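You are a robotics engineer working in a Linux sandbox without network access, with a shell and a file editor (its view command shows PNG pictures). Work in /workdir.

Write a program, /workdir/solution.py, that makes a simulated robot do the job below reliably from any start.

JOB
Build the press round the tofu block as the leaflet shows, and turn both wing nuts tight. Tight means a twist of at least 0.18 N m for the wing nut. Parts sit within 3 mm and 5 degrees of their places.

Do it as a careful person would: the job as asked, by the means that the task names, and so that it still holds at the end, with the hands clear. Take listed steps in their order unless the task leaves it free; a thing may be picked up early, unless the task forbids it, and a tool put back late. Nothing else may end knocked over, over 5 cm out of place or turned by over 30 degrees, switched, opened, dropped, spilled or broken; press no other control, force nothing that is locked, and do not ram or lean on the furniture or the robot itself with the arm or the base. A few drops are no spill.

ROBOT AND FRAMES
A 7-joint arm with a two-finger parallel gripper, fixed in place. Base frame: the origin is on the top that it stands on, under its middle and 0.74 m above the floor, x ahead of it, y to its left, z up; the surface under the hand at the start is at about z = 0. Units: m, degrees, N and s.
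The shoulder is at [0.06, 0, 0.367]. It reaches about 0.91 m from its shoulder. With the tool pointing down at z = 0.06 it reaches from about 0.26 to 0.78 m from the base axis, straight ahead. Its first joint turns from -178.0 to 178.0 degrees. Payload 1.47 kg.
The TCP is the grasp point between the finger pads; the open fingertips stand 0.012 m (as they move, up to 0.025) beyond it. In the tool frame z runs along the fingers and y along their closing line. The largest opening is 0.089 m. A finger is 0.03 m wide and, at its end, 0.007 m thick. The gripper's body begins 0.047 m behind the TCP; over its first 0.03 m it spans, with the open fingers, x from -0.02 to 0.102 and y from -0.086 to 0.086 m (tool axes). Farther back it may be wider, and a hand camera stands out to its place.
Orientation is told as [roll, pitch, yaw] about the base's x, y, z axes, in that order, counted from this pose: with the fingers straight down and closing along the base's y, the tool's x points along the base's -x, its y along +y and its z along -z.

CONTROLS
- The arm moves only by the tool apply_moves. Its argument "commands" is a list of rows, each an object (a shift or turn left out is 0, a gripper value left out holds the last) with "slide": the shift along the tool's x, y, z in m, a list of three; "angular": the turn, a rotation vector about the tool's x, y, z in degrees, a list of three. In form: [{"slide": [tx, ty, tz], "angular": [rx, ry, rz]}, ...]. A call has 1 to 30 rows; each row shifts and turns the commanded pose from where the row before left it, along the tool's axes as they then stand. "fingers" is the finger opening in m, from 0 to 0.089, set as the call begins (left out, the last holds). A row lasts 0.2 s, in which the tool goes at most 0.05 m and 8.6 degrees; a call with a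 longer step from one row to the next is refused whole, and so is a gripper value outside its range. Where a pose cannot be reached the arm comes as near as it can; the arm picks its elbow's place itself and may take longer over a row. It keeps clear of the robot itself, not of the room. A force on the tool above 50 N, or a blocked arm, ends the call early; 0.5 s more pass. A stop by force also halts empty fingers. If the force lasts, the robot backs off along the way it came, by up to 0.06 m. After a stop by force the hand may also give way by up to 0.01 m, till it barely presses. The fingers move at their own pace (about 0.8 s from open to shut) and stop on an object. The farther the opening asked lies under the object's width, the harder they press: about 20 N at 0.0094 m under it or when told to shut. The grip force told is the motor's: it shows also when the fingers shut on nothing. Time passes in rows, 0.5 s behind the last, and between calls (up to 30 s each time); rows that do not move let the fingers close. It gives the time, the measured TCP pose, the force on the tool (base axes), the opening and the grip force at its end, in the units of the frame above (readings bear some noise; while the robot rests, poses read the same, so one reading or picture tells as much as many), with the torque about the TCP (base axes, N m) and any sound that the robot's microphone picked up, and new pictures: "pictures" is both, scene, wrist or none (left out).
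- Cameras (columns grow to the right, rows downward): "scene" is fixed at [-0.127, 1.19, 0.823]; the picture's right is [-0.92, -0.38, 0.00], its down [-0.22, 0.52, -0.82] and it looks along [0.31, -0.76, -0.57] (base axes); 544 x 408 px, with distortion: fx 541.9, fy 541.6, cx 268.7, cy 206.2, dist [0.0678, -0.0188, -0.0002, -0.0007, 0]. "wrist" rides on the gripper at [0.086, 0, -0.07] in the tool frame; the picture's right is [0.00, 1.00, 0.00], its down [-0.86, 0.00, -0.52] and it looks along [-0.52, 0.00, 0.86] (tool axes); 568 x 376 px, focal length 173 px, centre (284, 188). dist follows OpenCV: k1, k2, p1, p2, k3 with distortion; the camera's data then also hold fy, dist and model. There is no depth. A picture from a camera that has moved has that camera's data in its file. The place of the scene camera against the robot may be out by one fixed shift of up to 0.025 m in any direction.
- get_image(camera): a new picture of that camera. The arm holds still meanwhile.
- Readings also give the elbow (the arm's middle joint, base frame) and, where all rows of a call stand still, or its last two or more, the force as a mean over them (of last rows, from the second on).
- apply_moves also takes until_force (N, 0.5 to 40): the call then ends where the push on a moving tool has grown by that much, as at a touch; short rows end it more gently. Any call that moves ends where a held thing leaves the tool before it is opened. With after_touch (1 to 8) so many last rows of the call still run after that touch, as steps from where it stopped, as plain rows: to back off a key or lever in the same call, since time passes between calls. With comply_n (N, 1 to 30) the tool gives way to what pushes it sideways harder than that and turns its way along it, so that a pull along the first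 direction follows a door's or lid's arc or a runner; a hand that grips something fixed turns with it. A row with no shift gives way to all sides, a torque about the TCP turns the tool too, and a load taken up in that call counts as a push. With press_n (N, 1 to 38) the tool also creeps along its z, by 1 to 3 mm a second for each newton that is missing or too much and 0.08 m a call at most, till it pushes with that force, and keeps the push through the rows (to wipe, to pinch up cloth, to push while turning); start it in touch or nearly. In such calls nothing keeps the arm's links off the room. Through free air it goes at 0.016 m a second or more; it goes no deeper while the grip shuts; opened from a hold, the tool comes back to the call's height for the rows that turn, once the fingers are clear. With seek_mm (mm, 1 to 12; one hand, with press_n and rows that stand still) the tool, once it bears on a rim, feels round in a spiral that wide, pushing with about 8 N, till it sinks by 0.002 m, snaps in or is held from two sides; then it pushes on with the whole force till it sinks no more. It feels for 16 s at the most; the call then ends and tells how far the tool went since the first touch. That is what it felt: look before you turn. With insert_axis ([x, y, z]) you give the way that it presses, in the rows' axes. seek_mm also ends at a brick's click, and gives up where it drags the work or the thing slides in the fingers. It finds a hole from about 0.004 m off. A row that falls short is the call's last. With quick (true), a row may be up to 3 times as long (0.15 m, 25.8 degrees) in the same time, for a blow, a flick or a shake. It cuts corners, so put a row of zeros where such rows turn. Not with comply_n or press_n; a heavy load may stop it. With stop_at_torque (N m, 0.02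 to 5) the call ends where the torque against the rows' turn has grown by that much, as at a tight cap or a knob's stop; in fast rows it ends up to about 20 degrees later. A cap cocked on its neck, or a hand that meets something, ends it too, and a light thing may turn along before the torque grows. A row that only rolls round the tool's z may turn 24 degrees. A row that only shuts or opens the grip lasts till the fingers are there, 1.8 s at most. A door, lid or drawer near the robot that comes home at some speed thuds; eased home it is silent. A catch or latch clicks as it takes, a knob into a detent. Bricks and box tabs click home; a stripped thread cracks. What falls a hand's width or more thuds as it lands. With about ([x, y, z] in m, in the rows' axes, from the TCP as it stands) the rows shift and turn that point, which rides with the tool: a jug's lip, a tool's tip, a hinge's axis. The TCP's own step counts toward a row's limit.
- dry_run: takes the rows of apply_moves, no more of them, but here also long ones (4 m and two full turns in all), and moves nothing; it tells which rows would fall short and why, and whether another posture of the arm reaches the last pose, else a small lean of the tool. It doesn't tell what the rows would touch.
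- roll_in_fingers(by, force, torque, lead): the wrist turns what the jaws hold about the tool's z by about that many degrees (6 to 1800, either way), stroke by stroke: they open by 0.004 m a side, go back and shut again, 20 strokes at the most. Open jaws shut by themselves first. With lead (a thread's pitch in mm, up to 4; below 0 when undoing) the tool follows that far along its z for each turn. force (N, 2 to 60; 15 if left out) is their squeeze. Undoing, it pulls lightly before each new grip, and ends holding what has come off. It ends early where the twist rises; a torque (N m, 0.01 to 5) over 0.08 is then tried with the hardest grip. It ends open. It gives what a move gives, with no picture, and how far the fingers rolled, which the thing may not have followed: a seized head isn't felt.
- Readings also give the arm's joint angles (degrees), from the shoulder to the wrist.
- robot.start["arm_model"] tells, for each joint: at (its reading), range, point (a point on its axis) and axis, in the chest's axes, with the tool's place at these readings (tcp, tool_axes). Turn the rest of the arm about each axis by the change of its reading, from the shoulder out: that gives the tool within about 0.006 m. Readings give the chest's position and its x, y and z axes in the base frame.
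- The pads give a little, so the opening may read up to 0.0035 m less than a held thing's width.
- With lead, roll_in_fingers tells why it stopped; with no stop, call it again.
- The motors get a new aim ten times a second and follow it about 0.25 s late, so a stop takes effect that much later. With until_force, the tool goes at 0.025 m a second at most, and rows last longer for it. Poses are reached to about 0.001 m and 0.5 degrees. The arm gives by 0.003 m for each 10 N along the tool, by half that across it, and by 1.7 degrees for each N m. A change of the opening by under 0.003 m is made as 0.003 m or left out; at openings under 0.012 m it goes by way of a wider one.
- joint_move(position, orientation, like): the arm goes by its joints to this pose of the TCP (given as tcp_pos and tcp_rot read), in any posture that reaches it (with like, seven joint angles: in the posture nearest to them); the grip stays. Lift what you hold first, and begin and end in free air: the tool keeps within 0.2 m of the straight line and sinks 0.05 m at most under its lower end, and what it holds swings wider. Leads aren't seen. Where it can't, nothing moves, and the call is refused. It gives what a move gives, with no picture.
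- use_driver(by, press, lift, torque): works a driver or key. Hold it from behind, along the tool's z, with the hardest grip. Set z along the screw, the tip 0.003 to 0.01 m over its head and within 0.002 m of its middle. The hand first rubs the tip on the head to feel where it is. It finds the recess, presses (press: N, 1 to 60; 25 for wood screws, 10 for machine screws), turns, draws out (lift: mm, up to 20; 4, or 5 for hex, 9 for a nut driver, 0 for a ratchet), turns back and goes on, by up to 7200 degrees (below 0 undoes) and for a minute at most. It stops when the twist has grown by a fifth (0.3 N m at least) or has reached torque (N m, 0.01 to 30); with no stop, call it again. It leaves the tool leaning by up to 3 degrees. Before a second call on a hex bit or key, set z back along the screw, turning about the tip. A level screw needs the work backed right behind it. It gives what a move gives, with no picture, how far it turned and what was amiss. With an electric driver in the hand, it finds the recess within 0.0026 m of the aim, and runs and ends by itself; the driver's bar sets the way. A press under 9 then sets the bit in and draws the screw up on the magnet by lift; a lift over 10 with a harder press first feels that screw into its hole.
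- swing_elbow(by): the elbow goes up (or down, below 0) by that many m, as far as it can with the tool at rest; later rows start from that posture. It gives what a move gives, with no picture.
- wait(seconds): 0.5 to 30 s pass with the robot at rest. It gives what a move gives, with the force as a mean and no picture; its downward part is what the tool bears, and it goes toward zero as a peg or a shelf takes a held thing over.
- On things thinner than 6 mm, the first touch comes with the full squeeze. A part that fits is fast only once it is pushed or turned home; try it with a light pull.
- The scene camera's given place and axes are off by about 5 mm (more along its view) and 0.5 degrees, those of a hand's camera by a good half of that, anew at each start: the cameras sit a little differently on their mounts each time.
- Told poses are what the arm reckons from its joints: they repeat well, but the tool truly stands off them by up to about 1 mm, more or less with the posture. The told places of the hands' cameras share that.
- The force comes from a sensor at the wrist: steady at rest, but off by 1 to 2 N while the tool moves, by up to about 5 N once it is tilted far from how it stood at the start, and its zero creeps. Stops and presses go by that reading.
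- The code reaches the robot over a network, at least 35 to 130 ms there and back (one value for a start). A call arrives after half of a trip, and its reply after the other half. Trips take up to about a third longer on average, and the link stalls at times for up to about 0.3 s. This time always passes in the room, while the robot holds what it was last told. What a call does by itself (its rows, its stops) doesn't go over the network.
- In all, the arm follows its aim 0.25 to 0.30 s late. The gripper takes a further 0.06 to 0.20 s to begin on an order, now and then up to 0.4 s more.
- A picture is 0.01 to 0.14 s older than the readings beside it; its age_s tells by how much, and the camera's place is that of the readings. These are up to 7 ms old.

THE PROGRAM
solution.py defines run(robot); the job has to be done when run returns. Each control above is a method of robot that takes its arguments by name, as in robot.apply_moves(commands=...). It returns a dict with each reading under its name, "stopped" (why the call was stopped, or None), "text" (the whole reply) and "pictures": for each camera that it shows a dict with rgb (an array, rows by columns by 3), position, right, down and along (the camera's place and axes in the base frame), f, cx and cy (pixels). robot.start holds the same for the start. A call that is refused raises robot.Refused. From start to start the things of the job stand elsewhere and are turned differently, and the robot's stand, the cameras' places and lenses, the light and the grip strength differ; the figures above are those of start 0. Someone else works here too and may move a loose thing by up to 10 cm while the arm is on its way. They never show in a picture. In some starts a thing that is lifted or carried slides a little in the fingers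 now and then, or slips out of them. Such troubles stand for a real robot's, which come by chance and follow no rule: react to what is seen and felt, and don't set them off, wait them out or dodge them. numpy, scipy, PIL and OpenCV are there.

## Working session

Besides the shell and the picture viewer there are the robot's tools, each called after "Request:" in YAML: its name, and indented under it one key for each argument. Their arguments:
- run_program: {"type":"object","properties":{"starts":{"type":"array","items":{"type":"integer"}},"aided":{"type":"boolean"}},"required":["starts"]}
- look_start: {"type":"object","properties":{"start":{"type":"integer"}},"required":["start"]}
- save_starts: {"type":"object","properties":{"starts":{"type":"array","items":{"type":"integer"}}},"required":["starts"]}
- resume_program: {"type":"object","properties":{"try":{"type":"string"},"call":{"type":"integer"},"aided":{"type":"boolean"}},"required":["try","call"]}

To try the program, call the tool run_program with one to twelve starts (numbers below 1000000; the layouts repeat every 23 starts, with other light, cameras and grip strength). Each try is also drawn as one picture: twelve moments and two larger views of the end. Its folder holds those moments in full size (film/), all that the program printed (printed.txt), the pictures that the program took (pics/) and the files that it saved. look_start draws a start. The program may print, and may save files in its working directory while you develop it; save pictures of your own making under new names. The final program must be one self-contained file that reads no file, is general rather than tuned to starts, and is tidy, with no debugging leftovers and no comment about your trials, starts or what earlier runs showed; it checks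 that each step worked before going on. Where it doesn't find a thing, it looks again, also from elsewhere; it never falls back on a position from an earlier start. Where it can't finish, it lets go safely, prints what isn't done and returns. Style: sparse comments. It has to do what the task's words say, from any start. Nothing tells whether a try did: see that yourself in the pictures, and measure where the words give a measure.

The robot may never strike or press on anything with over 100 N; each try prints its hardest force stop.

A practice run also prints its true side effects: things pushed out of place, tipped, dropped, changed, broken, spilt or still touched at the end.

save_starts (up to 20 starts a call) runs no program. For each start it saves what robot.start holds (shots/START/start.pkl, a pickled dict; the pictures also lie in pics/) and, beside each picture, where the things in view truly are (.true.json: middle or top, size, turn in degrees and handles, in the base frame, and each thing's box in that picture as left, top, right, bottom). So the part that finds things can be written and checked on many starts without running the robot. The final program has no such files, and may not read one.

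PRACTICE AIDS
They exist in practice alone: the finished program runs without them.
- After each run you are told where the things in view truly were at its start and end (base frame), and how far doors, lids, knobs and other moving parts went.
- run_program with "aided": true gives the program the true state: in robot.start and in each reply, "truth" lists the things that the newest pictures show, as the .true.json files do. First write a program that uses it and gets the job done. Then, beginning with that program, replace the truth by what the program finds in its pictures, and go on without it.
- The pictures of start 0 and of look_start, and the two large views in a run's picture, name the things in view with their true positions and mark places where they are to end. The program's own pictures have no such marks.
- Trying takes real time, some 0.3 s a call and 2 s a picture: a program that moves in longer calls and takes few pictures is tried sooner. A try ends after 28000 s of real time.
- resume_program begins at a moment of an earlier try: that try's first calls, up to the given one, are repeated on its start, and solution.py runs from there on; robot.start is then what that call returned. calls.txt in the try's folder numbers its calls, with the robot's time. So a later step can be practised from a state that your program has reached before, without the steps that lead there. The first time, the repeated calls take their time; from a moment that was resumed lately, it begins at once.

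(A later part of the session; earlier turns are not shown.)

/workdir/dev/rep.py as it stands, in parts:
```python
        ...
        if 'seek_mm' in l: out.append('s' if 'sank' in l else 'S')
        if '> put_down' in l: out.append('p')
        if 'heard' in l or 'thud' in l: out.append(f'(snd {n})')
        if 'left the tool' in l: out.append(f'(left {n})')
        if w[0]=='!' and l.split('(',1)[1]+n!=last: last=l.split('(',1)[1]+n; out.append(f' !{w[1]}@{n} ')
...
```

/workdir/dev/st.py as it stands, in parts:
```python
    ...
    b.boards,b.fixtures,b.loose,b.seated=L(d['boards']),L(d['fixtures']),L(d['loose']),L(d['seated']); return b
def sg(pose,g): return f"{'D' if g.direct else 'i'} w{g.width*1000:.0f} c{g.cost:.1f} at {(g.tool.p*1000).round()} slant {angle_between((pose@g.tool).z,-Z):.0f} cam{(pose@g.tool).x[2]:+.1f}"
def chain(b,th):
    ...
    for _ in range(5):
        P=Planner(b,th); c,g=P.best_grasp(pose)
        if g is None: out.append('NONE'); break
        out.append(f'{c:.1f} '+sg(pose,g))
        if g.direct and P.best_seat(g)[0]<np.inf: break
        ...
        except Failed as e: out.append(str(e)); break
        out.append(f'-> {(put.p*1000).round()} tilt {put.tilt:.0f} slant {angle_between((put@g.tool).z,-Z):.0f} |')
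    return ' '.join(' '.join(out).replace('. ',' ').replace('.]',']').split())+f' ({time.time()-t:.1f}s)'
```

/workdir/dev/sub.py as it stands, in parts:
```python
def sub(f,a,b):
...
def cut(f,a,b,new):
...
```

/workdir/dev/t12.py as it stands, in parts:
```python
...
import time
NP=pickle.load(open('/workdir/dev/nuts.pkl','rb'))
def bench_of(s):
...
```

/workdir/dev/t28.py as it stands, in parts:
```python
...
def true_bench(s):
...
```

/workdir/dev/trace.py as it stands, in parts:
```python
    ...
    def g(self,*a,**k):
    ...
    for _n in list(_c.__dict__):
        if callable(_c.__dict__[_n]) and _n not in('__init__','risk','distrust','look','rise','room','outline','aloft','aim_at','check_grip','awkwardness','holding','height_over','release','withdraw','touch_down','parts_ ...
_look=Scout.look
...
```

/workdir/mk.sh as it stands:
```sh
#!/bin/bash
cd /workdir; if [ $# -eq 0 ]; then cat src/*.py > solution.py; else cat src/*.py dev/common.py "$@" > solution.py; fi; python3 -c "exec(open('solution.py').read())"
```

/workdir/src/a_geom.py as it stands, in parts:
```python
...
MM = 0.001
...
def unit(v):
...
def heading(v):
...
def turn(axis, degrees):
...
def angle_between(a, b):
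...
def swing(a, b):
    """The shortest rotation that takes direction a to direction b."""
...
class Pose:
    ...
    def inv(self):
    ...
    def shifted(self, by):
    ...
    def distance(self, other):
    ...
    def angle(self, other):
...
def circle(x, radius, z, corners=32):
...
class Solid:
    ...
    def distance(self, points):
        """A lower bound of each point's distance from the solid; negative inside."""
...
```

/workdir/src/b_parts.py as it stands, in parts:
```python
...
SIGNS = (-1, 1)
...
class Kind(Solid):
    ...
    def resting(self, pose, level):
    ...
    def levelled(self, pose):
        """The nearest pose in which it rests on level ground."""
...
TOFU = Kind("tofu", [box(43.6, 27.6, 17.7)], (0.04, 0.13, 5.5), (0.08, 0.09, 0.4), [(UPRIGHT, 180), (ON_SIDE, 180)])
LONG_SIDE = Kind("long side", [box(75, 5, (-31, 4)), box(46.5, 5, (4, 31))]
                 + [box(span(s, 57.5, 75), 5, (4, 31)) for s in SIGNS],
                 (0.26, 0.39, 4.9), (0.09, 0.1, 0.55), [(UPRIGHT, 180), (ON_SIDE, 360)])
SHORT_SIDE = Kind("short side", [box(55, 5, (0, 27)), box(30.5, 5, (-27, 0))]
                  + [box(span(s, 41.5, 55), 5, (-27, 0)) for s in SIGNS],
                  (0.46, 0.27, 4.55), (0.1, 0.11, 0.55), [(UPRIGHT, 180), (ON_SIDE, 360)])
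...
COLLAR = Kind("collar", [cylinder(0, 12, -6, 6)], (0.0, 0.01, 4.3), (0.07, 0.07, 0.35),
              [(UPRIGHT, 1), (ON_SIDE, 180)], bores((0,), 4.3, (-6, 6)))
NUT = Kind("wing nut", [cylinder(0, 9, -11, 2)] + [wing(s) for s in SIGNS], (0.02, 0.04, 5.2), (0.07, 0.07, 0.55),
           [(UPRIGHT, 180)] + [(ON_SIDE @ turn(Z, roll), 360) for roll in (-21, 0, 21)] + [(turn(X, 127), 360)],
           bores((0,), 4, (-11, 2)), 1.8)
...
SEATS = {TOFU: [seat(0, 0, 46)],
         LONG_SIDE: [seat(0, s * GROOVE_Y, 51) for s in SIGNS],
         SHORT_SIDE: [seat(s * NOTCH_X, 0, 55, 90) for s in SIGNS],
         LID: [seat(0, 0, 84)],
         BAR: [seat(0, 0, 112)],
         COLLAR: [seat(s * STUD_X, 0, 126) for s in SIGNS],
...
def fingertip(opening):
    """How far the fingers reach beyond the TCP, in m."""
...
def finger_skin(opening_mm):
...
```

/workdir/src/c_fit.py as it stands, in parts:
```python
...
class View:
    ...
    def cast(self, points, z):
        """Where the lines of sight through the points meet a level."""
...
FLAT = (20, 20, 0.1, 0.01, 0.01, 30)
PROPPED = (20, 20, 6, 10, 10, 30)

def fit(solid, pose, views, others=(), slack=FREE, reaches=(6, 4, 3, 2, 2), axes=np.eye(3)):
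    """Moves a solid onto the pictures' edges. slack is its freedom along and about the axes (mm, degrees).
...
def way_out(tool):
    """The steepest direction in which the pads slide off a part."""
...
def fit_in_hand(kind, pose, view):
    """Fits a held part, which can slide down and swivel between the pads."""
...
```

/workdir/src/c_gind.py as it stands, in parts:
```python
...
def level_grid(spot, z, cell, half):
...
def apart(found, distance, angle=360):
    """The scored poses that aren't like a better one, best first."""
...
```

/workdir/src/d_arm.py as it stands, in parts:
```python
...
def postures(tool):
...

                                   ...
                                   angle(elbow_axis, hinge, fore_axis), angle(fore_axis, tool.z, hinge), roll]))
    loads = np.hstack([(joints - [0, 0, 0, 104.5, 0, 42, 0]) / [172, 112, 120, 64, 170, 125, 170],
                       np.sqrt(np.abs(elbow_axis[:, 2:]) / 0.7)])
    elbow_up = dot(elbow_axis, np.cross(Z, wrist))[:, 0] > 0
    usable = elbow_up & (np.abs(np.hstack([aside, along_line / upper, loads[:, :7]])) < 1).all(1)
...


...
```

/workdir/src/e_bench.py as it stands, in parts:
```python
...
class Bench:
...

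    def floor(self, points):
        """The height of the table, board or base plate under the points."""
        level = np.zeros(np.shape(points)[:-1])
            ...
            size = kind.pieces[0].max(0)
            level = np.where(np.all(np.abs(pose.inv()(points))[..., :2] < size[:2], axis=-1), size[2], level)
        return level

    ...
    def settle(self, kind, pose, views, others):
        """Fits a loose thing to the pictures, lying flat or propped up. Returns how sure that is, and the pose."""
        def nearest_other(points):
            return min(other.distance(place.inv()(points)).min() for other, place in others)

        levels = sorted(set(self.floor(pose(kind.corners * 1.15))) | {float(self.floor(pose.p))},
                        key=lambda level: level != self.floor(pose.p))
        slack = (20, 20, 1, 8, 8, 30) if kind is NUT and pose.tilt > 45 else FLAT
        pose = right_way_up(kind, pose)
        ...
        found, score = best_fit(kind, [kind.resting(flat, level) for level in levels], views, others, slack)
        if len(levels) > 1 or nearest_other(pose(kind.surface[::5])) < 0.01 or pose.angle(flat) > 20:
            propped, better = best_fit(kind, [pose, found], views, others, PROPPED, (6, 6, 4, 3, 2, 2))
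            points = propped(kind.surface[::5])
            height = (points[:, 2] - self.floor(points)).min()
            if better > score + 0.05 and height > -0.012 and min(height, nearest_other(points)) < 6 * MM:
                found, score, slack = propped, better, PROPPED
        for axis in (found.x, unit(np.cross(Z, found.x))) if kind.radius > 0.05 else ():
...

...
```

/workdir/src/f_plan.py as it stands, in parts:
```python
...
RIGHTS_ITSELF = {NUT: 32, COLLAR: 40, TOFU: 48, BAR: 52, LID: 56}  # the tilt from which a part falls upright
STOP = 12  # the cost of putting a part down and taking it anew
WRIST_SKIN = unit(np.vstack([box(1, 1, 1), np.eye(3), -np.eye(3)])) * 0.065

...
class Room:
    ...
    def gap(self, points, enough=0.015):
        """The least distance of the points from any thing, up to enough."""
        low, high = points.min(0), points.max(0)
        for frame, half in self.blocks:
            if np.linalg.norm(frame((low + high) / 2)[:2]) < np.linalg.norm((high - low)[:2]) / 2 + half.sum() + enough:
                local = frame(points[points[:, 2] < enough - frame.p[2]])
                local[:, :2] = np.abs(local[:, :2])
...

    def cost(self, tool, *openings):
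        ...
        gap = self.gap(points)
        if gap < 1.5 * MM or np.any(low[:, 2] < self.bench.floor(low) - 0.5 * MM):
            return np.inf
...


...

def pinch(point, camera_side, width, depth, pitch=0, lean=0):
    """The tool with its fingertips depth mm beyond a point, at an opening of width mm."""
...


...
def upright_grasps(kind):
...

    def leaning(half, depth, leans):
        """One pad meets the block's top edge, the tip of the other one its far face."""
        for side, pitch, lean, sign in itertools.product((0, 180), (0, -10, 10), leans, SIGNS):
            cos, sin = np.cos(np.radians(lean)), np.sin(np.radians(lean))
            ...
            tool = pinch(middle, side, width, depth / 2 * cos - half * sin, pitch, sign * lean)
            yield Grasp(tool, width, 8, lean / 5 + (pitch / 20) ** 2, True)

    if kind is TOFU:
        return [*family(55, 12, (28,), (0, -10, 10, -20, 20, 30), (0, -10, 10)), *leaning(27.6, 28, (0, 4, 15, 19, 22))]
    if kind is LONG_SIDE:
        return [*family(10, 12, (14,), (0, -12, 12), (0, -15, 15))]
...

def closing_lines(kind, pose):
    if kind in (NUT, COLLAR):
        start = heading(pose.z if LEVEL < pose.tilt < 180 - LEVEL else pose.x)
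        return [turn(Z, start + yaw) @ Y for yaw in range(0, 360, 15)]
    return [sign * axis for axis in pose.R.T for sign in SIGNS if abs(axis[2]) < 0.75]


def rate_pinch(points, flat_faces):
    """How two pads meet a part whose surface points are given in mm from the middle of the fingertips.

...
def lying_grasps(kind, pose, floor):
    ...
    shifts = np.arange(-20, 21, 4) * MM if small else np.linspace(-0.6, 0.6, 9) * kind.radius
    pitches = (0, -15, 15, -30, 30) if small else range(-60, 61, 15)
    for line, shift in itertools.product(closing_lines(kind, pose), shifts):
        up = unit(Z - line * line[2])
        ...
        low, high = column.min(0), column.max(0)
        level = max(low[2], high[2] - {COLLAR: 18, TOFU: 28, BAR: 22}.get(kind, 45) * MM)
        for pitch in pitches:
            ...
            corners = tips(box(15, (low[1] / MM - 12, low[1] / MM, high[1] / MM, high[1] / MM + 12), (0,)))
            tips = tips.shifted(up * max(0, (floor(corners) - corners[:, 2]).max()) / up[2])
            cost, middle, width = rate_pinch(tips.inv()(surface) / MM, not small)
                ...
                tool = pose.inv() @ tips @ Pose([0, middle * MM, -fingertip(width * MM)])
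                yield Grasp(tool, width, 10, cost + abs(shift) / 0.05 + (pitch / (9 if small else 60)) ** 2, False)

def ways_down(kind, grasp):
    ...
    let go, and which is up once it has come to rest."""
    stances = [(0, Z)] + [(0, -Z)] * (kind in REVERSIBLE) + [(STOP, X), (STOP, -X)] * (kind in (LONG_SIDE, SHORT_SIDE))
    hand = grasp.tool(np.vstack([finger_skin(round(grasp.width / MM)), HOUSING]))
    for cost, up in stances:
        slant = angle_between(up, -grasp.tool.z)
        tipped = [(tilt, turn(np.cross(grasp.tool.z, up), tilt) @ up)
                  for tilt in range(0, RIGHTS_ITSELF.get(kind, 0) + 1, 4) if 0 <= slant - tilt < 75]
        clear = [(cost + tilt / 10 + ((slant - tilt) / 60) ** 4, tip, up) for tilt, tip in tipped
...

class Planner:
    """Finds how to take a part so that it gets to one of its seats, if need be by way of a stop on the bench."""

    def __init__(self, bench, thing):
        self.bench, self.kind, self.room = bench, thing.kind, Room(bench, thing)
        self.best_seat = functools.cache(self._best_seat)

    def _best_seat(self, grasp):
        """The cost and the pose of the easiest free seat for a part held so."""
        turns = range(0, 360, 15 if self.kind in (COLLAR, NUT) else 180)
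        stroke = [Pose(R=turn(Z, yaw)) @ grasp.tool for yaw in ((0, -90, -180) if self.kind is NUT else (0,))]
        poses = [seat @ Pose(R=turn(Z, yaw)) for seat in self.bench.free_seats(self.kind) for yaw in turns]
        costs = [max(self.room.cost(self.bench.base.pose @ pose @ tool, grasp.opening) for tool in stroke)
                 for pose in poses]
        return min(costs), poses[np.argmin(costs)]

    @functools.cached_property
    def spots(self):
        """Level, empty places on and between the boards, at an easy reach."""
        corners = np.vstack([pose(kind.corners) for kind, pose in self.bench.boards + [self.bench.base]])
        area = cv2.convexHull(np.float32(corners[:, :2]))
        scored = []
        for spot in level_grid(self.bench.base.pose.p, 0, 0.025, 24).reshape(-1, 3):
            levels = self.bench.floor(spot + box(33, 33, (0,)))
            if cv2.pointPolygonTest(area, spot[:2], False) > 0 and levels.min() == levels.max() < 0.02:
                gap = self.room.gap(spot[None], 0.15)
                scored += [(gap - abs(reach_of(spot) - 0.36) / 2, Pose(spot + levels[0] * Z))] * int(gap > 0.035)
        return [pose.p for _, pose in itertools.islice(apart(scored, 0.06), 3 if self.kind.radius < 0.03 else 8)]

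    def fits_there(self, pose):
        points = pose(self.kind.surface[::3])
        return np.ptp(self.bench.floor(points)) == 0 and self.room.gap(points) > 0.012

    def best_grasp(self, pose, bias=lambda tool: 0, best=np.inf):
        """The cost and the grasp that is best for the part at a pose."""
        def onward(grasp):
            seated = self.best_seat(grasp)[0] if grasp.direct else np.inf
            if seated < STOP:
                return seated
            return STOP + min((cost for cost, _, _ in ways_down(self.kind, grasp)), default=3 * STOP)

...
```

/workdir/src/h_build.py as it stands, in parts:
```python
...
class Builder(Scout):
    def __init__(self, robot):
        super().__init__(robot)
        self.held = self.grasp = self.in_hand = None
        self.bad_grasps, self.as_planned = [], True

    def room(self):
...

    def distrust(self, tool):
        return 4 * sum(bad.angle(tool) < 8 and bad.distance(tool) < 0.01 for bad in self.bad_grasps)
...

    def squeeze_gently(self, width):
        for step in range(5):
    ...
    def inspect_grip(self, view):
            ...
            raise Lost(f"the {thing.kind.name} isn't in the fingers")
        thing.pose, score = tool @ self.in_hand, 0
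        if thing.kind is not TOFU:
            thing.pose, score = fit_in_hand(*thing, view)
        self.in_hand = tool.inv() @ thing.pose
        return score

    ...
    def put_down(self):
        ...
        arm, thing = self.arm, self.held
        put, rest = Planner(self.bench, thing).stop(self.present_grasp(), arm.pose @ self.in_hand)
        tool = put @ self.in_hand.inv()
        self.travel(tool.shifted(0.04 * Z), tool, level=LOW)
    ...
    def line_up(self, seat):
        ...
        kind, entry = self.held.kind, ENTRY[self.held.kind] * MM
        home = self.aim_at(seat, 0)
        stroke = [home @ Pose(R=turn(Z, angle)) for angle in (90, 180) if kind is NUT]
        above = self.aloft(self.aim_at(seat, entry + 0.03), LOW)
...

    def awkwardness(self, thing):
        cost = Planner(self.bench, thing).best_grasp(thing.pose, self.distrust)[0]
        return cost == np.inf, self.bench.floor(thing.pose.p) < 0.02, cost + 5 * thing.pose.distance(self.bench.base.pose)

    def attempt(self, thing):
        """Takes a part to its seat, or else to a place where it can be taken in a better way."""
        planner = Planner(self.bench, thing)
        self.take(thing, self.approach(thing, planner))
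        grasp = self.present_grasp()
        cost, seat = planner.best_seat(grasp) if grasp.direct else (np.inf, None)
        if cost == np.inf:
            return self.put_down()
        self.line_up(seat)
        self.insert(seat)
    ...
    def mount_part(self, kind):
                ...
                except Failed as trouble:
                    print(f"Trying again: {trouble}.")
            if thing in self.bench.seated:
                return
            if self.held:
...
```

```bash
cd /workdir; cp -r src tmp/src_030; cat dev/sub.py; cat > tmp/ed.py <<'E'
import sys; sys.path.insert(0,'/workdir/dev')
from sub import *
sub('d_arm','''    loads = np.hstack([(joints - [0, 0, 0, 104.5, 0, 42, 0]) / [172, 112, 120, 64, 170, 125, 170],
                       np.sqrt(np.abs(elbow_axis[:, 2:]) / 0.7)])
''','''    swung, flipped = np.abs(elbow_axis[:, 2:]), joints[:, 5:6] < 10
    loads = np.hstack([(joints - [0, 0, 0, 104.5, 0, 42, 0]) / [172, 112, 120, 64, 170, 125, 170],
                       0.95 * flipped, np.sqrt(swung / 0.7)])
    loads[:, 3:4] += 0.25 * swung * ~flipped  # The robot draws a swung elbow back up, which folds it further.
''')
sub('e_bench','''    def floor(self, points):
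        """The height of the table, board or base plate under the points."""''','''    def floor(self, points, margin=0.0):
        """The height of the table, board or base plate under the points. margin widens the latter two."""''')
sub('e_bench','''            level = np.where(np.all(np.abs(pose.inv()(points))[..., :2] < size[:2], axis=-1), size[2], level)
''','''            within = np.all(np.abs(pose.inv()(points))[..., :2] < size[:2] + margin, axis=-1)
            level = np.where(within, size[2], level)
''')
cut('e_bench','''            points = propped(kind.surface[::5])
''','''                found, score, slack = propped''','''            for _ in range(2):
                if height(propped) < -MM or nearest_other(propped) > 6 * MM:
                    lowered = views[-1].cast(propped.p[None], propped.p[2] - height(propped))[0]
                    propped, better = fit(kind, Pose(lowered, propped.R), views, others, TIPPED, (3, 2, 2))
            if better > score + 0.05 and -3 * MM < min(height(propped), max(nearest_other(propped), 0)) < 6 * MM:
''')
sub('e_bench','found, score, slack = propped, better, PROPPED','found, score, slack = propped, better, TIPPED')
sub('e_bench','''        def nearest_other(points):
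            return min(other.distance(place.inv()(points)).min() for other, place in others)
''','''        def nearest_other(pose):
            return min(other.distance((place.inv() @ pose)(kind.surface[::5])).min() for other, place in others)

        def height(pose):
            points = pose(kind.surface)
            return (points[:, 2] - self.floor(points, -3 * MM)).min()

        if not views:
            return 0.0, pose''')
sub('e_bench','nearest_other(pose(kind.surface[::5])) < 0.01','nearest_other(pose) < 0.01')
sub('e_bench','slack = (20, 20, 1, 8, 8, 30) if','slack = TIPPED if')
sub('c_fit','PROPPED = (','TIPPED = (20, 20, 0.3, 8, 8, 30)\nPROPPED = (')

sub('f_plan','''STOP = 12  # the cost of putting a part down and taking it anew
''','''STOP, SHOVE, SHAKY = 12, 1.5, 5  # the costs of putting a part down anew, of pushing it aside and of a doubtful grip
''')
sub('f_plan','''        low, high = points.min(0), points.max(0)
        for frame, half in self.blocks:
            if np.linalg.norm(frame((low + high) / 2)[:2]) < np.linalg.norm((high - low)[:2]) / 2 + half.sum() + enough:
''','''        middle, extent = (points.min(0) + points.max(0)) / 2, np.linalg.norm(np.ptp(points[:, :2], axis=0)) / 2
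        for frame, half in self.blocks:
            if np.linalg.norm(frame(middle)[:2]) < extent + half.sum() + enough:
''')
sub('f_plan','self.bench.floor(low) - 0.5 * MM','self.bench.floor(low, MM) - 0.5 * MM')
sub('f_plan','''def pinch(''','''class Shove(Grasp):
    """The pose from which the shut fingers push a part along a stroke, which is given in the base frame."""

    def __init__(self, tool, stroke):
        super().__init__(tool, 0, 0, SHOVE, False)
        self.stroke = stroke


def pinch(''')
sub('f_plan','''    def leaning(half, depth, leans):''','''    def leaning(half, depths, leans):''')
sub('f_plan','for side, pitch, lean, sign in itertools.product((0, 180), (0, -10, 10), leans, SIGNS):','for side, pitch, depth, lean, sign in itertools.product((0, 180), (0, -10, 10), depths, leans, SIGNS):')
sub('f_plan','lean / 5 + (pitch / 20) ** 2, True)','lean / 6 + (pitch / 20) ** 2 + (depths[0] - depth) / 4, True)')
sub('f_plan','''        return [*family(55, 12, (28,), (0, -10, 10, -20, 20, 30), (0, -10, 10)), *leaning(27.6, 28, (0, 4, 15, 19, 22))]''','''        return [*family(55, 12, (28,), (0, -10, 10, -20, 20, 30), (0, -10, 10)),
                *leaning(27.6, (28,), (0, 4)), *leaning(27.6, (31, 28), (15, 19, 22))]''')
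cut('f_plan','def closing_lines','def rate_pinch','''def closing_lines(kind, pose):
    """The lines along which the fingers could close on a part, each with a cost."""
    if kind in (NUT, COLLAR):
        start = heading(pose.z if LEVEL < pose.tilt < 180 - LEVEL else pose.x)
        return [(SHAKY * (yaw % 180 > 0), turn(Z, start + yaw) @ Y) for yaw in range(0, 360, 15)]
    return [(0, sign * axis) for axis in pose.R.T for sign in SIGNS if abs(axis[2]) < 0.75]


''')
sub('f_plan','(0, -15, 15, -30, 30) if small','(0, -15, 15) if small')
sub('f_plan','for line, shift in itertools.product(closing_lines','for (doubt, line), shift in itertools.product(closing_lines')
sub('f_plan','level = max(low[2], high[2]','level = max(low[2] - 6 * MM, high[2]')
sub('f_plan','(floor(corners) - corners[:, 2])','(floor(corners, 2 * MM) - corners[:, 2])')
sub('f_plan','''                yield Grasp(tool, width, 10, cost + abs(shift) / 0.05 + (pitch / (9 if small else 60)) ** 2, False)''','''                cost += doubt + abs(shift) / 0.05 + (pitch / (8 if small else 60)) ** 2
                yield Grasp(tool, width, 10, cost, False)''')
sub('f_plan','''    stances = [(0, Z)] + [(0, -Z)] * (kind in REVERSIBLE) + [(STOP, X), (STOP, -X)] * (kind in (LONG_SIDE, SHORT_SIDE))
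''','''    halfway = {LONG_SIDE: (X, -X), SHORT_SIDE: (X, -X), NUT: (Y, -Y)}.get(kind, ())
    stances = [(0, Z)] + [(0, -Z)] * (kind in REVERSIBLE) + [(STOP, up) for up in halfway]
''')
sub('f_plan','''        slant = angle_between(up, -grasp.tool.z)
''','''        slant, most = angle_between(up, -grasp.tool.z), 0 if cost else RIGHTS_ITSELF.get(kind, 0)
''')
sub('f_plan','range(0, RIGHTS_ITSELF.get(kind, 0) + 1, 4)','range(0, most + 1, 4)')
s=open('/workdir/src/f_plan.py').read()
s=s[:s.index('class Planner')]+'''class Planner:
    """Finds how to take a part so that it gets to one of its seats, if need be by way of a stop on the bench.

    It shuns the poses of the tool that have led to mishaps."""

    def __init__(self, bench, thing, mishaps=()):
        self.bench, self.thing, self.kind, self.room = bench, thing, thing.kind, Room(bench, thing)
        self.mishaps, self.best_seat = mishaps, functools.cache(self._best_seat)

    def distrust(self, tool):
        return 4 * sum(bad.angle(tool) < 8 and bad.distance(tool) < 0.01 for bad in self.mishaps)

    def hand_cost(self, tool, *openings):
        return self.room.cost(tool, *openings) + self.distrust(tool)

    def _best_seat(self, grasp):
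        """The cost and the pose of the easiest free seat for a part held so."""
        turns = range(0, 360, 15 if self.kind in (COLLAR, NUT) else 180)
        stroke = [Pose(R=turn(Z, yaw)) @ grasp.tool for yaw in ((0, -90, -180) if self.kind is NUT else (0,))]
        poses = [seat @ Pose(R=turn(Z, yaw)) for seat in self.bench.free_seats(self.kind) for yaw in turns]
        costs = [max(self.hand_cost(self.bench.base.pose @ pose @ tool, grasp.opening) for tool in stroke)
                 for pose in poses]
        return min(costs), poses[np.argmin(costs)]

    @functools.cached_property
    def spots(self):
        """Level, empty places on and between the boards, nearby and at an easy reach."""
        corners = np.vstack([pose(kind.corners) for kind, pose in self.bench.boards + [self.bench.base]])
        area = cv2.convexHull(np.float32(corners[:, :2]))
        scored = []
        for spot in level_grid(self.bench.base.pose.p, 0, 0.025, 24).reshape(-1, 3):
            levels = self.bench.floor(spot + circle(0, 45, 0, 12))
            if cv2.pointPolygonTest(area, spot[:2], False) > 0 and levels.min() == levels.max() < 0.02:
                gap, way = self.room.gap(spot[None], 0.15), np.linalg.norm((spot - self.thing.pose.p)[:2])
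                score = gap - abs(reach_of(spot) - 0.4) / 2 - way / 6
                scored += [(score, Pose(spot + levels[0] * Z))] * int(gap > 0.035)
        return [pose.p for _, pose in itertools.islice(apart(scored, 0.06), 4 if self.kind.radius < 0.03 else 8)]

    def fits_there(self, pose):
        points = pose(self.kind.surface[::3])
        return np.ptp(self.bench.floor(points)) == 0 and self.room.gap(points) > 0.012

    def best_grasp(self, pose, bias=lambda tool: 0, best=np.inf):
        """The cost and the grasp that is best for the part at a pose."""
        def onward(grasp):
            seated = self.best_seat(grasp)[0] if grasp.direct else np.inf
            if seated < STOP:
                return seated
            return min(seated, STOP + min(map(first, ways_down(self.kind, grasp)), default=3 * STOP))

        chosen, upright = None, upright_grasps(self.kind) if pose.tilt < 2 * LEVEL else []
        for least, choice in (0, upright), (STOP, lying_grasps(self.kind, pose, self.bench.floor)):
            if least >= best:
                break
            for cost, grasp in sorted(((grasp.cost + bias(pose @ grasp.tool), grasp) for grasp in choice), key=first):
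                if cost + least >= best:
                    break
                cost += 0 if grasp.direct else onward(grasp)
                if cost < best:
                    cost += self.hand_cost(pose @ grasp.tool, grasp.width, grasp.opening)
                if cost < best and grasp.direct:
                    cost += onward(grasp)
                if cost < best:
                    best, chosen = cost, grasp
        return best, chosen

    def shoves(self, pose):
        """The ways to push the part along: how awkward each is, the push, and where it leaves the part."""
        kind, floor, surface = self.kind, self.bench.floor, pose(self.kind.surface)
        for yaw, length in itertools.product(range(0, 360, 15), (0.025, 0.04, 0.06)):
            lane = Pose(pose.p * [1, 1, 0], turn(Z, yaw))
            track = np.vstack([surface[::3] + lane.x * length * share for share in (0.4, 0.7, 1)])
            if self.room.gap(track) < MM or np.any(track[:, 2] < floor(track) - 4 * MM):
                continue
            end = kind.levelled(pose.shifted(lane.x * length))
            end = kind.resting(end, floor(end.p))
            around = np.vstack([end(kind.corners) + offset for offset in circle(0, 25, 0, 8)])
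            cramped = 8 * np.mean(floor(around) > floor(end.p)) - 50 * self.room.gap(around, 0.04) + 10 * length
            ahead = lane.inv()(surface)
            ahead = ahead[np.abs(ahead[:, 1]) < 17 * MM]
            for side, lift in itertools.product((-90, 0, 90), (1.5 * MM, 14 * MM)):
                fingers = pinch(0 * Z, side, 0, 0)(finger_skin(0))
                back = ahead[:, 0].min() - fingers[fingers[:, 2] < ahead[:, 2].max(), 0].max() - 4 * MM
                sole = fingers[fingers[:, 2] < MM] + back * X
                level = max(floor(lane(sole + share * length * X), 2 * MM).max() for share in (0, 1.5)) + lift
                met = ahead[ahead[:, 2] > level + 3 * MM, 0]
                if len(met):
                    tool = lane @ pinch(np.array([back, 0, level]), side, 0, 0)
                    stroke = lane.x * (met.min() - sole[:, 0].max() + length)
                    cost = cramped + (side == 0) + 50 * lift + self.distrust(tool)
                    yield cost, Shove(pose.inv() @ tool, stroke), end

    def first_move(self, pose, bias=lambda tool: 0):
        """The cost and the best grasp, or a push where that leads to a surer one."""
        best, chosen = self.best_grasp(pose, bias)
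        if chosen and chosen.cost + self.distrust(pose @ chosen.tool) < SHAKY and best < 2 * STOP:
            return best, chosen
        rated = []
        for cost, shove, end in sorted(self.shoves(pose), key=lambda item: item[0] + bias(pose @ item[1].tool)):
            tool = pose @ shove.tool
            effort = max(self.hand_cost(tool.shifted(share * shove.stroke), 0) for share in (0, 0.5, 1))
            rated += [(SHOVE + effort / 2 + bias(tool), shove, end)] * int(effort < np.inf)
            if len(rated) == 6:
                break
        for cost, shove, end in rated:
            onward, grasp = self.best_grasp(end, best=best - cost - 0.5)
            if grasp:
                best, chosen = cost + onward, shove
        return best, chosen

    def stop(self, grasp, pose):
        """How to put down a part that is held at a pose, and how it will then rest."""
        ways, as_it_is = list(ways_down(self.kind, grasp)), (0, pose.R[2], pose.R[2])
        for choice in [way for way in ways if way[0] < STOP], [way for way in ways if way[0] >= STOP], [as_it_is]:
            options = []
            for spot, yaw, (cost, *ups) in itertools.product(self.spots, range(0, 360, 15), choice):
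                put = turn(Z, yaw) @ swing(ups[0], Z)
                put, rest = (self.kind.resting(Pose(spot, R), spot[2]) for R in (put, swing(put @ ups[1], Z) @ put))
                if self.fits_there(rest):
                    cost += self.hand_cost(put.shifted(2 * MM * Z) @ grasp.tool, grasp.opening)
                    cost += 2 * put.distance(pose) + put.angle(pose) / 180
                    options.append((cost, put, right_way_up(self.kind, rest)))
            best, chosen = np.inf, None
            for cost, put, rest in sorted(options, key=first)[:20]:
                cost += self.room.cost(overhead(put @ grasp.tool), grasp.opening)
                onward, next_grasp = self.best_grasp(rest, best=best - cost) if cost < best else (0, None)
                if next_grasp:
                    best, chosen = cost + onward, (put, rest)
            if chosen:
                return chosen
        raise Failed(f"there is no place to put the {self.kind.name} down")
'''
open('/workdir/src/f_plan.py','w').write(s)

sub('h_build','''        self.held = self.grasp = self.in_hand = None
        self.bad_grasps, self.as_planned = [], True
''','''        self.held = self.grasp = self.in_hand = None
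        self.target, self.mishaps, self.as_planned = self.arm.pose, [], True
''')
cut('h_build','    def distrust','    def squeeze_gently','''    def planner(self, thing):
        return Planner(self.bench, thing, self.mishaps)

    def approach(self, thing, planner):
        """Brings the fingers over a part, looking at it from two heights. Returns the grasp."""
        arm, views, looks, last = self.arm, [], 0, None

        def bias(tool):
            return last.angle(tool) / 20 + last.distance(tool) / 0.03 if last else 0

        while len(views) < 7:
            if len(views) < 4:
                grasp = planner.first_move(thing.pose, bias)[1]
            if grasp is None:
                raise Lost(f"the {thing.kind.name} can't be gripped where it lies")
            tool = self.target = thing.pose @ grasp.tool
            if looks and (tool.angle(last) > 16 or tool.distance(last) > 0.012):
                looks = 0
            if looks == 2:
                return grasp
            tips = tool(finger_skin(round(grasp.opening / MM)))[:, 2].min()
            level_with_top, last = tool.shifted(way_out(tool) * (thing.top - tips)), tool
            if looks:
                arm.move(level_with_top.shifted(0.012 * Z), 5 * MM, until_force=6)
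            else:
                self.travel(self.aloft(level_with_top), level_with_top, tool)
                arm.move(level_with_top.shifted(0.06 * Z), 0.02, fingers=grasp.opening)
            views, looks = views + [self.look()], looks + 1
            self.recognise(thing, views[-3:])
        raise Lost(f"the {thing.kind.name} can't be made out")

    def reach_for(self, thing, grasp):
        """Lowers the fingers to a part. Where they are to end at the floor, they feel for it."""
        arm, tool = self.arm, thing.pose @ grasp.tool
        height = (arm.aim.p - tool.p) @ way_out(tool)
        arm.move(tool.shifted(way_out(tool) * (height - 6 * MM)), 5 * MM, fingers=grasp.opening)
        tips = tool(finger_skin(round(grasp.width / MM)))
        clearance = (tips[:, 2] - self.bench.floor(tips, -2 * MM)).min()
        if clearance > 2 * MM:
            arm.line(tool, 2 * MM, until_force=4)
        elif arm.line(tool.shifted(MM * Z), 2 * MM, until_force=4):
            arm.shift(-7 * MM * Z, 0.7 * MM, until_force=3)
            arm.shift(Z * (fingertip(grasp.width) - fingertip(grasp.opening) + max(clearance, 0) - 0.5 * MM))
        if arm.pose.distance(tool) > 3 * MM:
            raise Failed(f"the fingers didn't get down to the {thing.kind.name}")

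    def push(self, thing, shove):
        start = self.arm.pose
        self.arm.shift(shove.stroke, 3 * MM, until_force=5)
        thing.pose = thing.pose.shifted(0.7 * (self.arm.pose.p - start.p))
        self.arm.shift(-8 * MM * unit(shove.stroke), 3 * MM, until_force=5)
        self.recover(thing)

    def take(self, thing, grasp):
        arm, kind = self.arm, thing.kind
        if kind is TOFU:
            self.squeeze_gently(grasp.width)
        else:
            arm.grip(grasp.width - 0.014)
        if arm.opening > grasp.width + 5 * MM:
            arm.grip(grasp.opening)
            raise Failed(f"the fingers didn't shut on the {kind.name}")
        self.held, self.in_hand = thing, arm.pose.inv() @ thing.pose
        self.grasp, self.as_planned = grasp, kind is TOFU or arm.opening > grasp.width - 5 * MM
        if not arm.shift(0.016 * Z, 4 * MM, until_force=15) and arm.force[2] < -10:
            self.release()
            raise Failed(f"the {kind.name} doesn't come up")
        self.inspect_grip(self.look())

''')
sub('h_build','''        thing.pose, score = tool @ self.in_hand, 0
        if thing.kind is not TOFU:
            thing.pose, score = fit_in_hand(*thing, view)
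        self.in_hand = tool.inv() @ thing.pose
''','''        thing.pose = tool @ self.in_hand
        pose, score = fit_in_hand(*thing, view)
        if score > SURE and thing.kind is not TOFU:
            thing.pose, self.in_hand = pose, tool.inv() @ pose
''')
sub('h_build','''Planner(self.bench, thing).stop(self.present_grasp(), arm.pose @ self.in_hand)
        tool = put''','''self.planner(thing).stop(self.present_grasp(), arm.pose @ self.in_hand)
        tool = self.target = put''')
sub('h_build','        home = self.aim_at(seat, 0)\n','        home = self.target = self.aim_at(seat, 0)\n')
cut('h_build','    def awkwardness','        grasp = self.present_grasp()\n        cost, seat','''    def awkwardness(self, thing):
        cost, off_base = self.planner(thing).first_move(thing.pose)[0], self.bench.floor(thing.pose.p) < 0.02
        return cost == np.inf, off_base, cost + 5 * thing.pose.distance(self.bench.base.pose)

    def attempt(self, thing):
        """Takes a part to its seat, or else to a place where it can be taken in a better way."""
        planner = self.planner(thing)
        grasp = self.approach(thing, planner)
        self.reach_for(thing, grasp)
        if isinstance(grasp, Shove):
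            return self.push(thing, grasp)
        self.take(thing, grasp)
''')
sub('h_build','''                    print(f"Trying again: {trouble}.")
''','''                    print(f"Trying again: {trouble}.")
                    self.mishaps += [self.target] * (step == self.attempt)
''')
E
python3 tmp/ed.py; ./mk.sh; cd dev; sed -i "s/'risk','distrust'/'risk','planner'/" trace.py; python3 - <<'E'
s=open('st.py').read()
s=s.replace("c,g=P.best_grasp(pose)","c,g=P.first_move(pose)").replace("        out.append(f'{c:.1f} '+sg(pose,g))","""        if isinstance(g,Shove):
            end=[e for _,x,e in P.shoves(pose) if x.tool.distance(g.tool)+np.abs(x.stroke-g.stroke).sum()<1e-9][0]
            out.append(f'{c:.1f} shove {(g.stroke[:2]*1000).round()} z{((pose@g.tool).p[2]-fingertip(0))*1000:.0f} |'); pose=end; continue
        out.append(f'{c:.1f} '+sg(pose,g))""").replace("""slant {angle_between((put@g.tool).z,-Z):.0f} |""","""slant {angle_between((put@g.tool).z,-Z):.0f} j6 {posture(put@g.tool)[0][5]:.0f} |""").replace("{(put.p*1000).round()}","d{put.distance(th.pose)*1000:.0f}").replace(" at {(g.tool.p*1000).round()}","").replace(" cam{(pose@g.tool).x[2]:+.1f}","")
open('st.py','w').write(s)
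E
cat > t30.py <<'E'
from t28 import *
for s in map(int,sys.argv[1:]):
    b=true_bench(s)
    for k in SEATS:
        for th in [t for t in b.loose if t.kind is k]:
            if k is TOFU or th.pose.tilt>45: print(s,k.name[-4:],round(th.pose.tilt),chain(b,th))
            b.loose.remove(th); b.seated.append(Thing(k,b.base.pose@b.free_seats(k)[0]))
E
export OMP_NUM_THREADS=1 OPENBLAS_NUM_THREADS=1; (python3 t30.py 1 2 4 13 > ../tmp/a.txt & python3 t30.py 16 17 20 22 > ../tmp/b.txt; wait); cat ../tmp/a.txt ../tmp/b.txt
```

```text
def sub(f,a,b):
    f='/workdir/'+f; s=open(f).read(); assert s.count(a)==1,(f,a,s.count(a)); open(f,'w').write(s.replace(a,b))
def cut(f,a,b,new):
    "replace from marker a up to (not including) marker b"
    f='/workdir/'+f; s=open(f).read(); assert s.count(a)==1,(f,a,s.count(a)); i=s.index(a); j=s.index(b,i+1) if b else len(s); open(f,'w').write(s[:i]+new+s[j:])Traceback (most recent call last):
  File "/workdir/tmp/ed.py", line 3, in <module>
    sub('d_arm','''    loads = np.hstack([(joints - [0, 0, 0, 104.5, 0, 42, 0]) / [172, 112, 120, 64, 170, 125, 170],
    ~~~^^^^^^^^^^^^^^^^^^^^^^^^^^^^^^^^^^^^^^^^^^^^^^^^^^^^^^^^^^^^^^^^^^^^^^^^^^^^^^^^^^^^^^^^^^^^^^^^^^^^^^^^^^^^^^
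                           np.sqrt(np.abs(elbow_axis[:, 2:]) / 0.7)])
                           ^^^^^^^^^^^^^^^^^^^^^^^^^^^^^^^^^^^^^^^^^^
    ...<3 lines>...
        loads[:, 3:4] += 0.25 * swung * ~flipped  # The robot draws a swung elbow back up, which folds it further.
        ^^^^^^^^^^^^^^^^^^^^^^^^^^^^^^^^^^^^^^^^^^^^^^^^^^^^^^^^^^^^^^^^^^^^^^^^^^^^^^^^^^^^^^^^^^^^^^^^^^^^^^^^^^
    ''')
    ^^^^
  File "/workdir/dev/sub.py", line 2, in sub
    f='/workdir/'+f; s=open(f).read(); assert s.count(a)==1,(f,a,s.count(a)); open(f,'w').write(s.replace(a,b))
                       ~~~~^^^
FileNotFoundError: [Errno 2] No such file or directory: '/workdir/d_arm'
Traceback (most recent call last):
  File "/workdir/dev/t30.py", line 6, in <module>
    if k is TOFU or th.pose.tilt>45: print(s,k.name[-4:],round(th.pose.tilt),chain(b,th))
                                                                             ~~~~~^^^^^^
  File "/workdir/dev/st.py", line 10, in chain
    P=Planner(b,th); c,g=P.first_move(pose)
                         ^^^^^^^^^^^^
AttributeError: 'Planner' object has no attribute 'first_move'
Traceback (most recent call last):
  File "/workdir/dev/t30.py", line 6, in <module>
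    if k is TOFU or th.pose.tilt>45: print(s,k.name[-4:],round(th.pose.tilt),chain(b,th))
                                                                             ~~~~~^^^^^^
  File "/workdir/dev/st.py", line 10, in chain
    P=Planner(b,th); c,g=P.first_move(pose)
                         ^^^^^^^^^^^^
AttributeError: 'Planner' object has no attribute 'first_move'
```

```bash
cd /workdir; sed -i "s#f='/workdir/'+f;#f='/workdir/'+(f if '/' in f else f'src/{f}.py');#" dev/sub.py; python3 tmp/ed.py; ./mk.sh; cd dev; export OMP_NUM_THREADS=1 OPENBLAS_NUM_THREADS=1; (python3 t30.py 1 2 4 13 > ../tmp/a.txt & python3 t30.py 16 17 20 22 > ../tmp/b.txt; wait); cat ../tmp/a.txt ../tmp/b.txt
```

```text
1 tofu 0 6.4 D w61 c3.9 slant 19 (0.8s)
1  nut 90 19.0 i w40 c1.3 slant 0 -> d144 tilt 28 slant 62 j6 54 | 0.6 D w42 c0.0 slant 0 (2.8s)
1  nut 90 18.2 i w40 c1.3 slant 0 -> d96 tilt 28 slant 62 j6 54 | 1.6 D w42 c0.0 slant 0 (2.7s)
2 tofu 0 3.3 D w55 c1.0 slant 20 (0.5s)
2 llar 90 16.7 i w24 c0.1 slant 0 -> d98 tilt 148 slant 58 j6 57 | 1.4 D w24 c0.0 slant 0 (19.3s)
2  nut 90 18.8 i w40 c1.5 slant 0 -> d87 tilt 32 slant 58 j6 53 | 0.7 D w42 c0.0 slant 0 (2.8s)
2  nut 101 19.7 i w29 c2.1 slant 0 -> d84 tilt 32 slant 69 j6 68 | 0.8 D w42 c0.0 slant 0 (1.8s)
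4 tofu 0 6.1 D w61 c3.5 slant 18 (0.4s)
4  nut 90 18.6 i w29 c2.1 slant 0 -> d89 tilt 32 slant 58 j6 59 | 0.7 D w42 c0.0 slant 0 (2.7s)
4  nut 90 18.2 i w29 c1.9 slant 0 -> d95 tilt 28 slant 62 j6 58 | 0.6 D w42 c0.0 slant 0 (2.0s)
13 tofu 0 7.2 D w62 c4.4 slant 22 (0.3s)
13  nut 90 18.4 i w40 c1.4 slant 0 -> d74 tilt 32 slant 58 j6 56 | 0.7 D w42 c0.0 slant 0 (2.5s)
13  nut 90 17.7 i w40 c1.3 slant 0 -> d60 tilt 24 slant 66 j6 55 | 1.0 D w42 c0.0 slant 0 (1.9s)
16 tofu 0 3.6 D w55 c1.0 slant 20 (0.8s)
16  nut 90 18.2 i w40 c1.3 slant 0 -> d114 tilt 32 slant 58 j6 55 | 0.5 D w42 c0.0 slant 0 (2.9s)
16  nut 125 31.0 i w41 c6.3 slant 0 -> d168 tilt 90 slant 40 j6 29 | 16.2 i w42 c0.1 slant 0 -> d168 tilt 28 slant 62 j6 49 | 1.4 D w42 c0.0 slant 0 (8.8s)
17 tofu 0 6.9 D w62 c4.4 slant 22 (0.4s)
17  nut 90 17.8 i w40 c1.3 slant 0 -> d52 tilt 32 slant 58 j6 54 | 0.6 D w42 c0.0 slant 0 (2.6s)
17  nut 88 17.9 i w29 c1.9 slant 0 -> d57 tilt 28 slant 60 j6 49 | 1.8 D w42 c0.0 slant 0 (3.6s)
20 tofu 0 6.7 D w61 c3.9 slant 19 (0.4s)
20  nut 90 18.6 i w29 c1.9 slant 0 -> d194 tilt 28 slant 62 j6 65 | 1.4 D w42 c0.0 slant 0 (3.0s)
20  nut 89 17.9 i w29 c1.9 slant 0 -> d70 tilt 24 slant 65 j6 55 | 0.9 D w42 c0.0 slant 0 (2.0s)
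22 tofu 0 3.3 D w55 c1.0 slant 20 (0.5s)
22  nut 90 18.2 i w40 c1.3 slant 0 -> d100 tilt 28 slant 62 j6 60 | 0.6 D w42 c0.0 slant 0 (2.5s)
22  nut 90 18.8 i w29 c2.1 slant 0 -> d101 tilt 24 slant 66 j6 64 | 0.8 D w42 c0.0 slant 0 (2.2s)
```

```bash
cd /workdir; cat > tmp/ed.py <<'E'
import sys; sys.path.insert(0,'/workdir/dev')
from sub import *
sub('f_plan','''                cost += doubt + abs(shift) / 0.05 + (pitch / (8 if small else 60)) ** 2
''','''                shaky = diagonal or (small and width * MM < 1.8 * kind.high[0])
                cost += SHAKY * shaky + abs(shift) / 0.05 + (pitch / (8 if small else 60)) ** 2
''')
sub('f_plan','for (doubt, line), shift','for (diagonal, line), shift')
sub('f_plan','on a part, each with a cost."""','on a part, each with whether it runs diagonally."""')
sub('f_plan','(SHAKY * (yaw % 180 > 0), turn','(yaw % 180 > 0, turn')
sub('f_plan','return [(0, sign * axis)','return [(False, sign * axis)')
E
python3 tmp/ed.py; ./mk.sh dev/trace.py; cd dev; export OMP_NUM_THREADS=1 OPENBLAS_NUM_THREADS=1; (python3 t30.py 3 4 5 11 12 > ../tmp/a.txt & python3 t30.py 14 17 20 21 22 > ../tmp/b.txt; wait); cat ../tmp/a.txt ../tmp/b.txt | grep -v 'tofu\|90 [0-9.]* i w40 c1'; sed -i "s/if '> put_down' in l: out.append('p')/if '> put_down' in l: out.append('p')\n        if '> push' in l: out.append('>')/; s/if 'left the tool' in l:/if 'left the tool' in l and 'fingers' not in l and w[0] in 'mj':/" rep.py
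```

```text
3  nut 90 19.6 shove [-18 -30] z11 | 17.8 i w40 c1.5 slant 0 -> d113 tilt 28 slant 62 j6 54 | 1.2 D w42 c0.0 slant 0 (5.6s)
4  nut 90 19.7 shove [ 35 -35] z11 | 18.1 i w40 c1.5 slant 0 -> d89 tilt 32 slant 58 j6 58 | 0.7 D w42 c0.0 slant 0 (4.1s)
4  nut 90 19.5 shove [ -0 -42] z12 | 17.7 i w40 c1.5 slant 0 -> d95 tilt 28 slant 62 j6 56 | 0.6 D w42 c0.0 slant 0 (3.4s)
5  nut 89 19.4 shove [-64 17] z11 | 17.6 i w40 c1.5 slant 0 -> d119 tilt 28 slant 62 j6 60 | 0.8 D w42 c0.0 slant 0 (3.7s)
11  nut 90 19.1 shove [37 0] z11 | 17.5 i w40 c1.5 slant 0 -> d109 tilt 32 slant 58 j6 48 | 0.9 D w42 c0.0 slant 0 (3.3s)
12  nut 88 19.5 shove [-17 -64] z12 | 17.7 i w40 c1.5 slant 0 -> d84 tilt 24 slant 66 j6 56 | 1.1 D w42 c0.0 slant 0 (3.9s)
14  nut 90 19.2 shove [-25 -25] z11 | 17.5 i w40 c1.5 slant 0 -> d117 tilt 32 slant 58 j6 54 | 0.4 D w42 c0.0 slant 0 (5.5s)
17  nut 88 19.4 shove [-13 -48] z12 | 17.7 i w40 c1.5 slant 0 -> d57 tilt 32 slant 58 j6 45 | 1.8 D w42 c0.0 slant 0 (4.8s)
20  nut 90 19.9 shove [ -9 -34] z11 | 17.9 i w40 c1.5 slant 0 -> d194 tilt 28 slant 62 j6 63 | 1.4 D w42 c0.0 slant 0 (4.3s)
20  nut 89 19.3 shove [-17 -64] z11 | 17.6 i w40 c1.5 slant 0 -> d70 tilt 32 slant 58 j6 57 | 0.9 D w42 c0.0 slant 0 (3.4s)
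21  nut 89 19.3 shove [-17 -64] z12 | 17.6 i w40 c1.5 slant 0 -> d115 tilt 32 slant 58 j6 53 | 0.4 D w42 c0.0 slant 0 (3.2s)
22  nut 90 19.9 shove [-25 -25] z11 | 17.9 i w40 c1.5 slant 0 -> d101 tilt 28 slant 62 j6 58 | 0.8 D w42 c0.0 slant 0 (3.5s)
```

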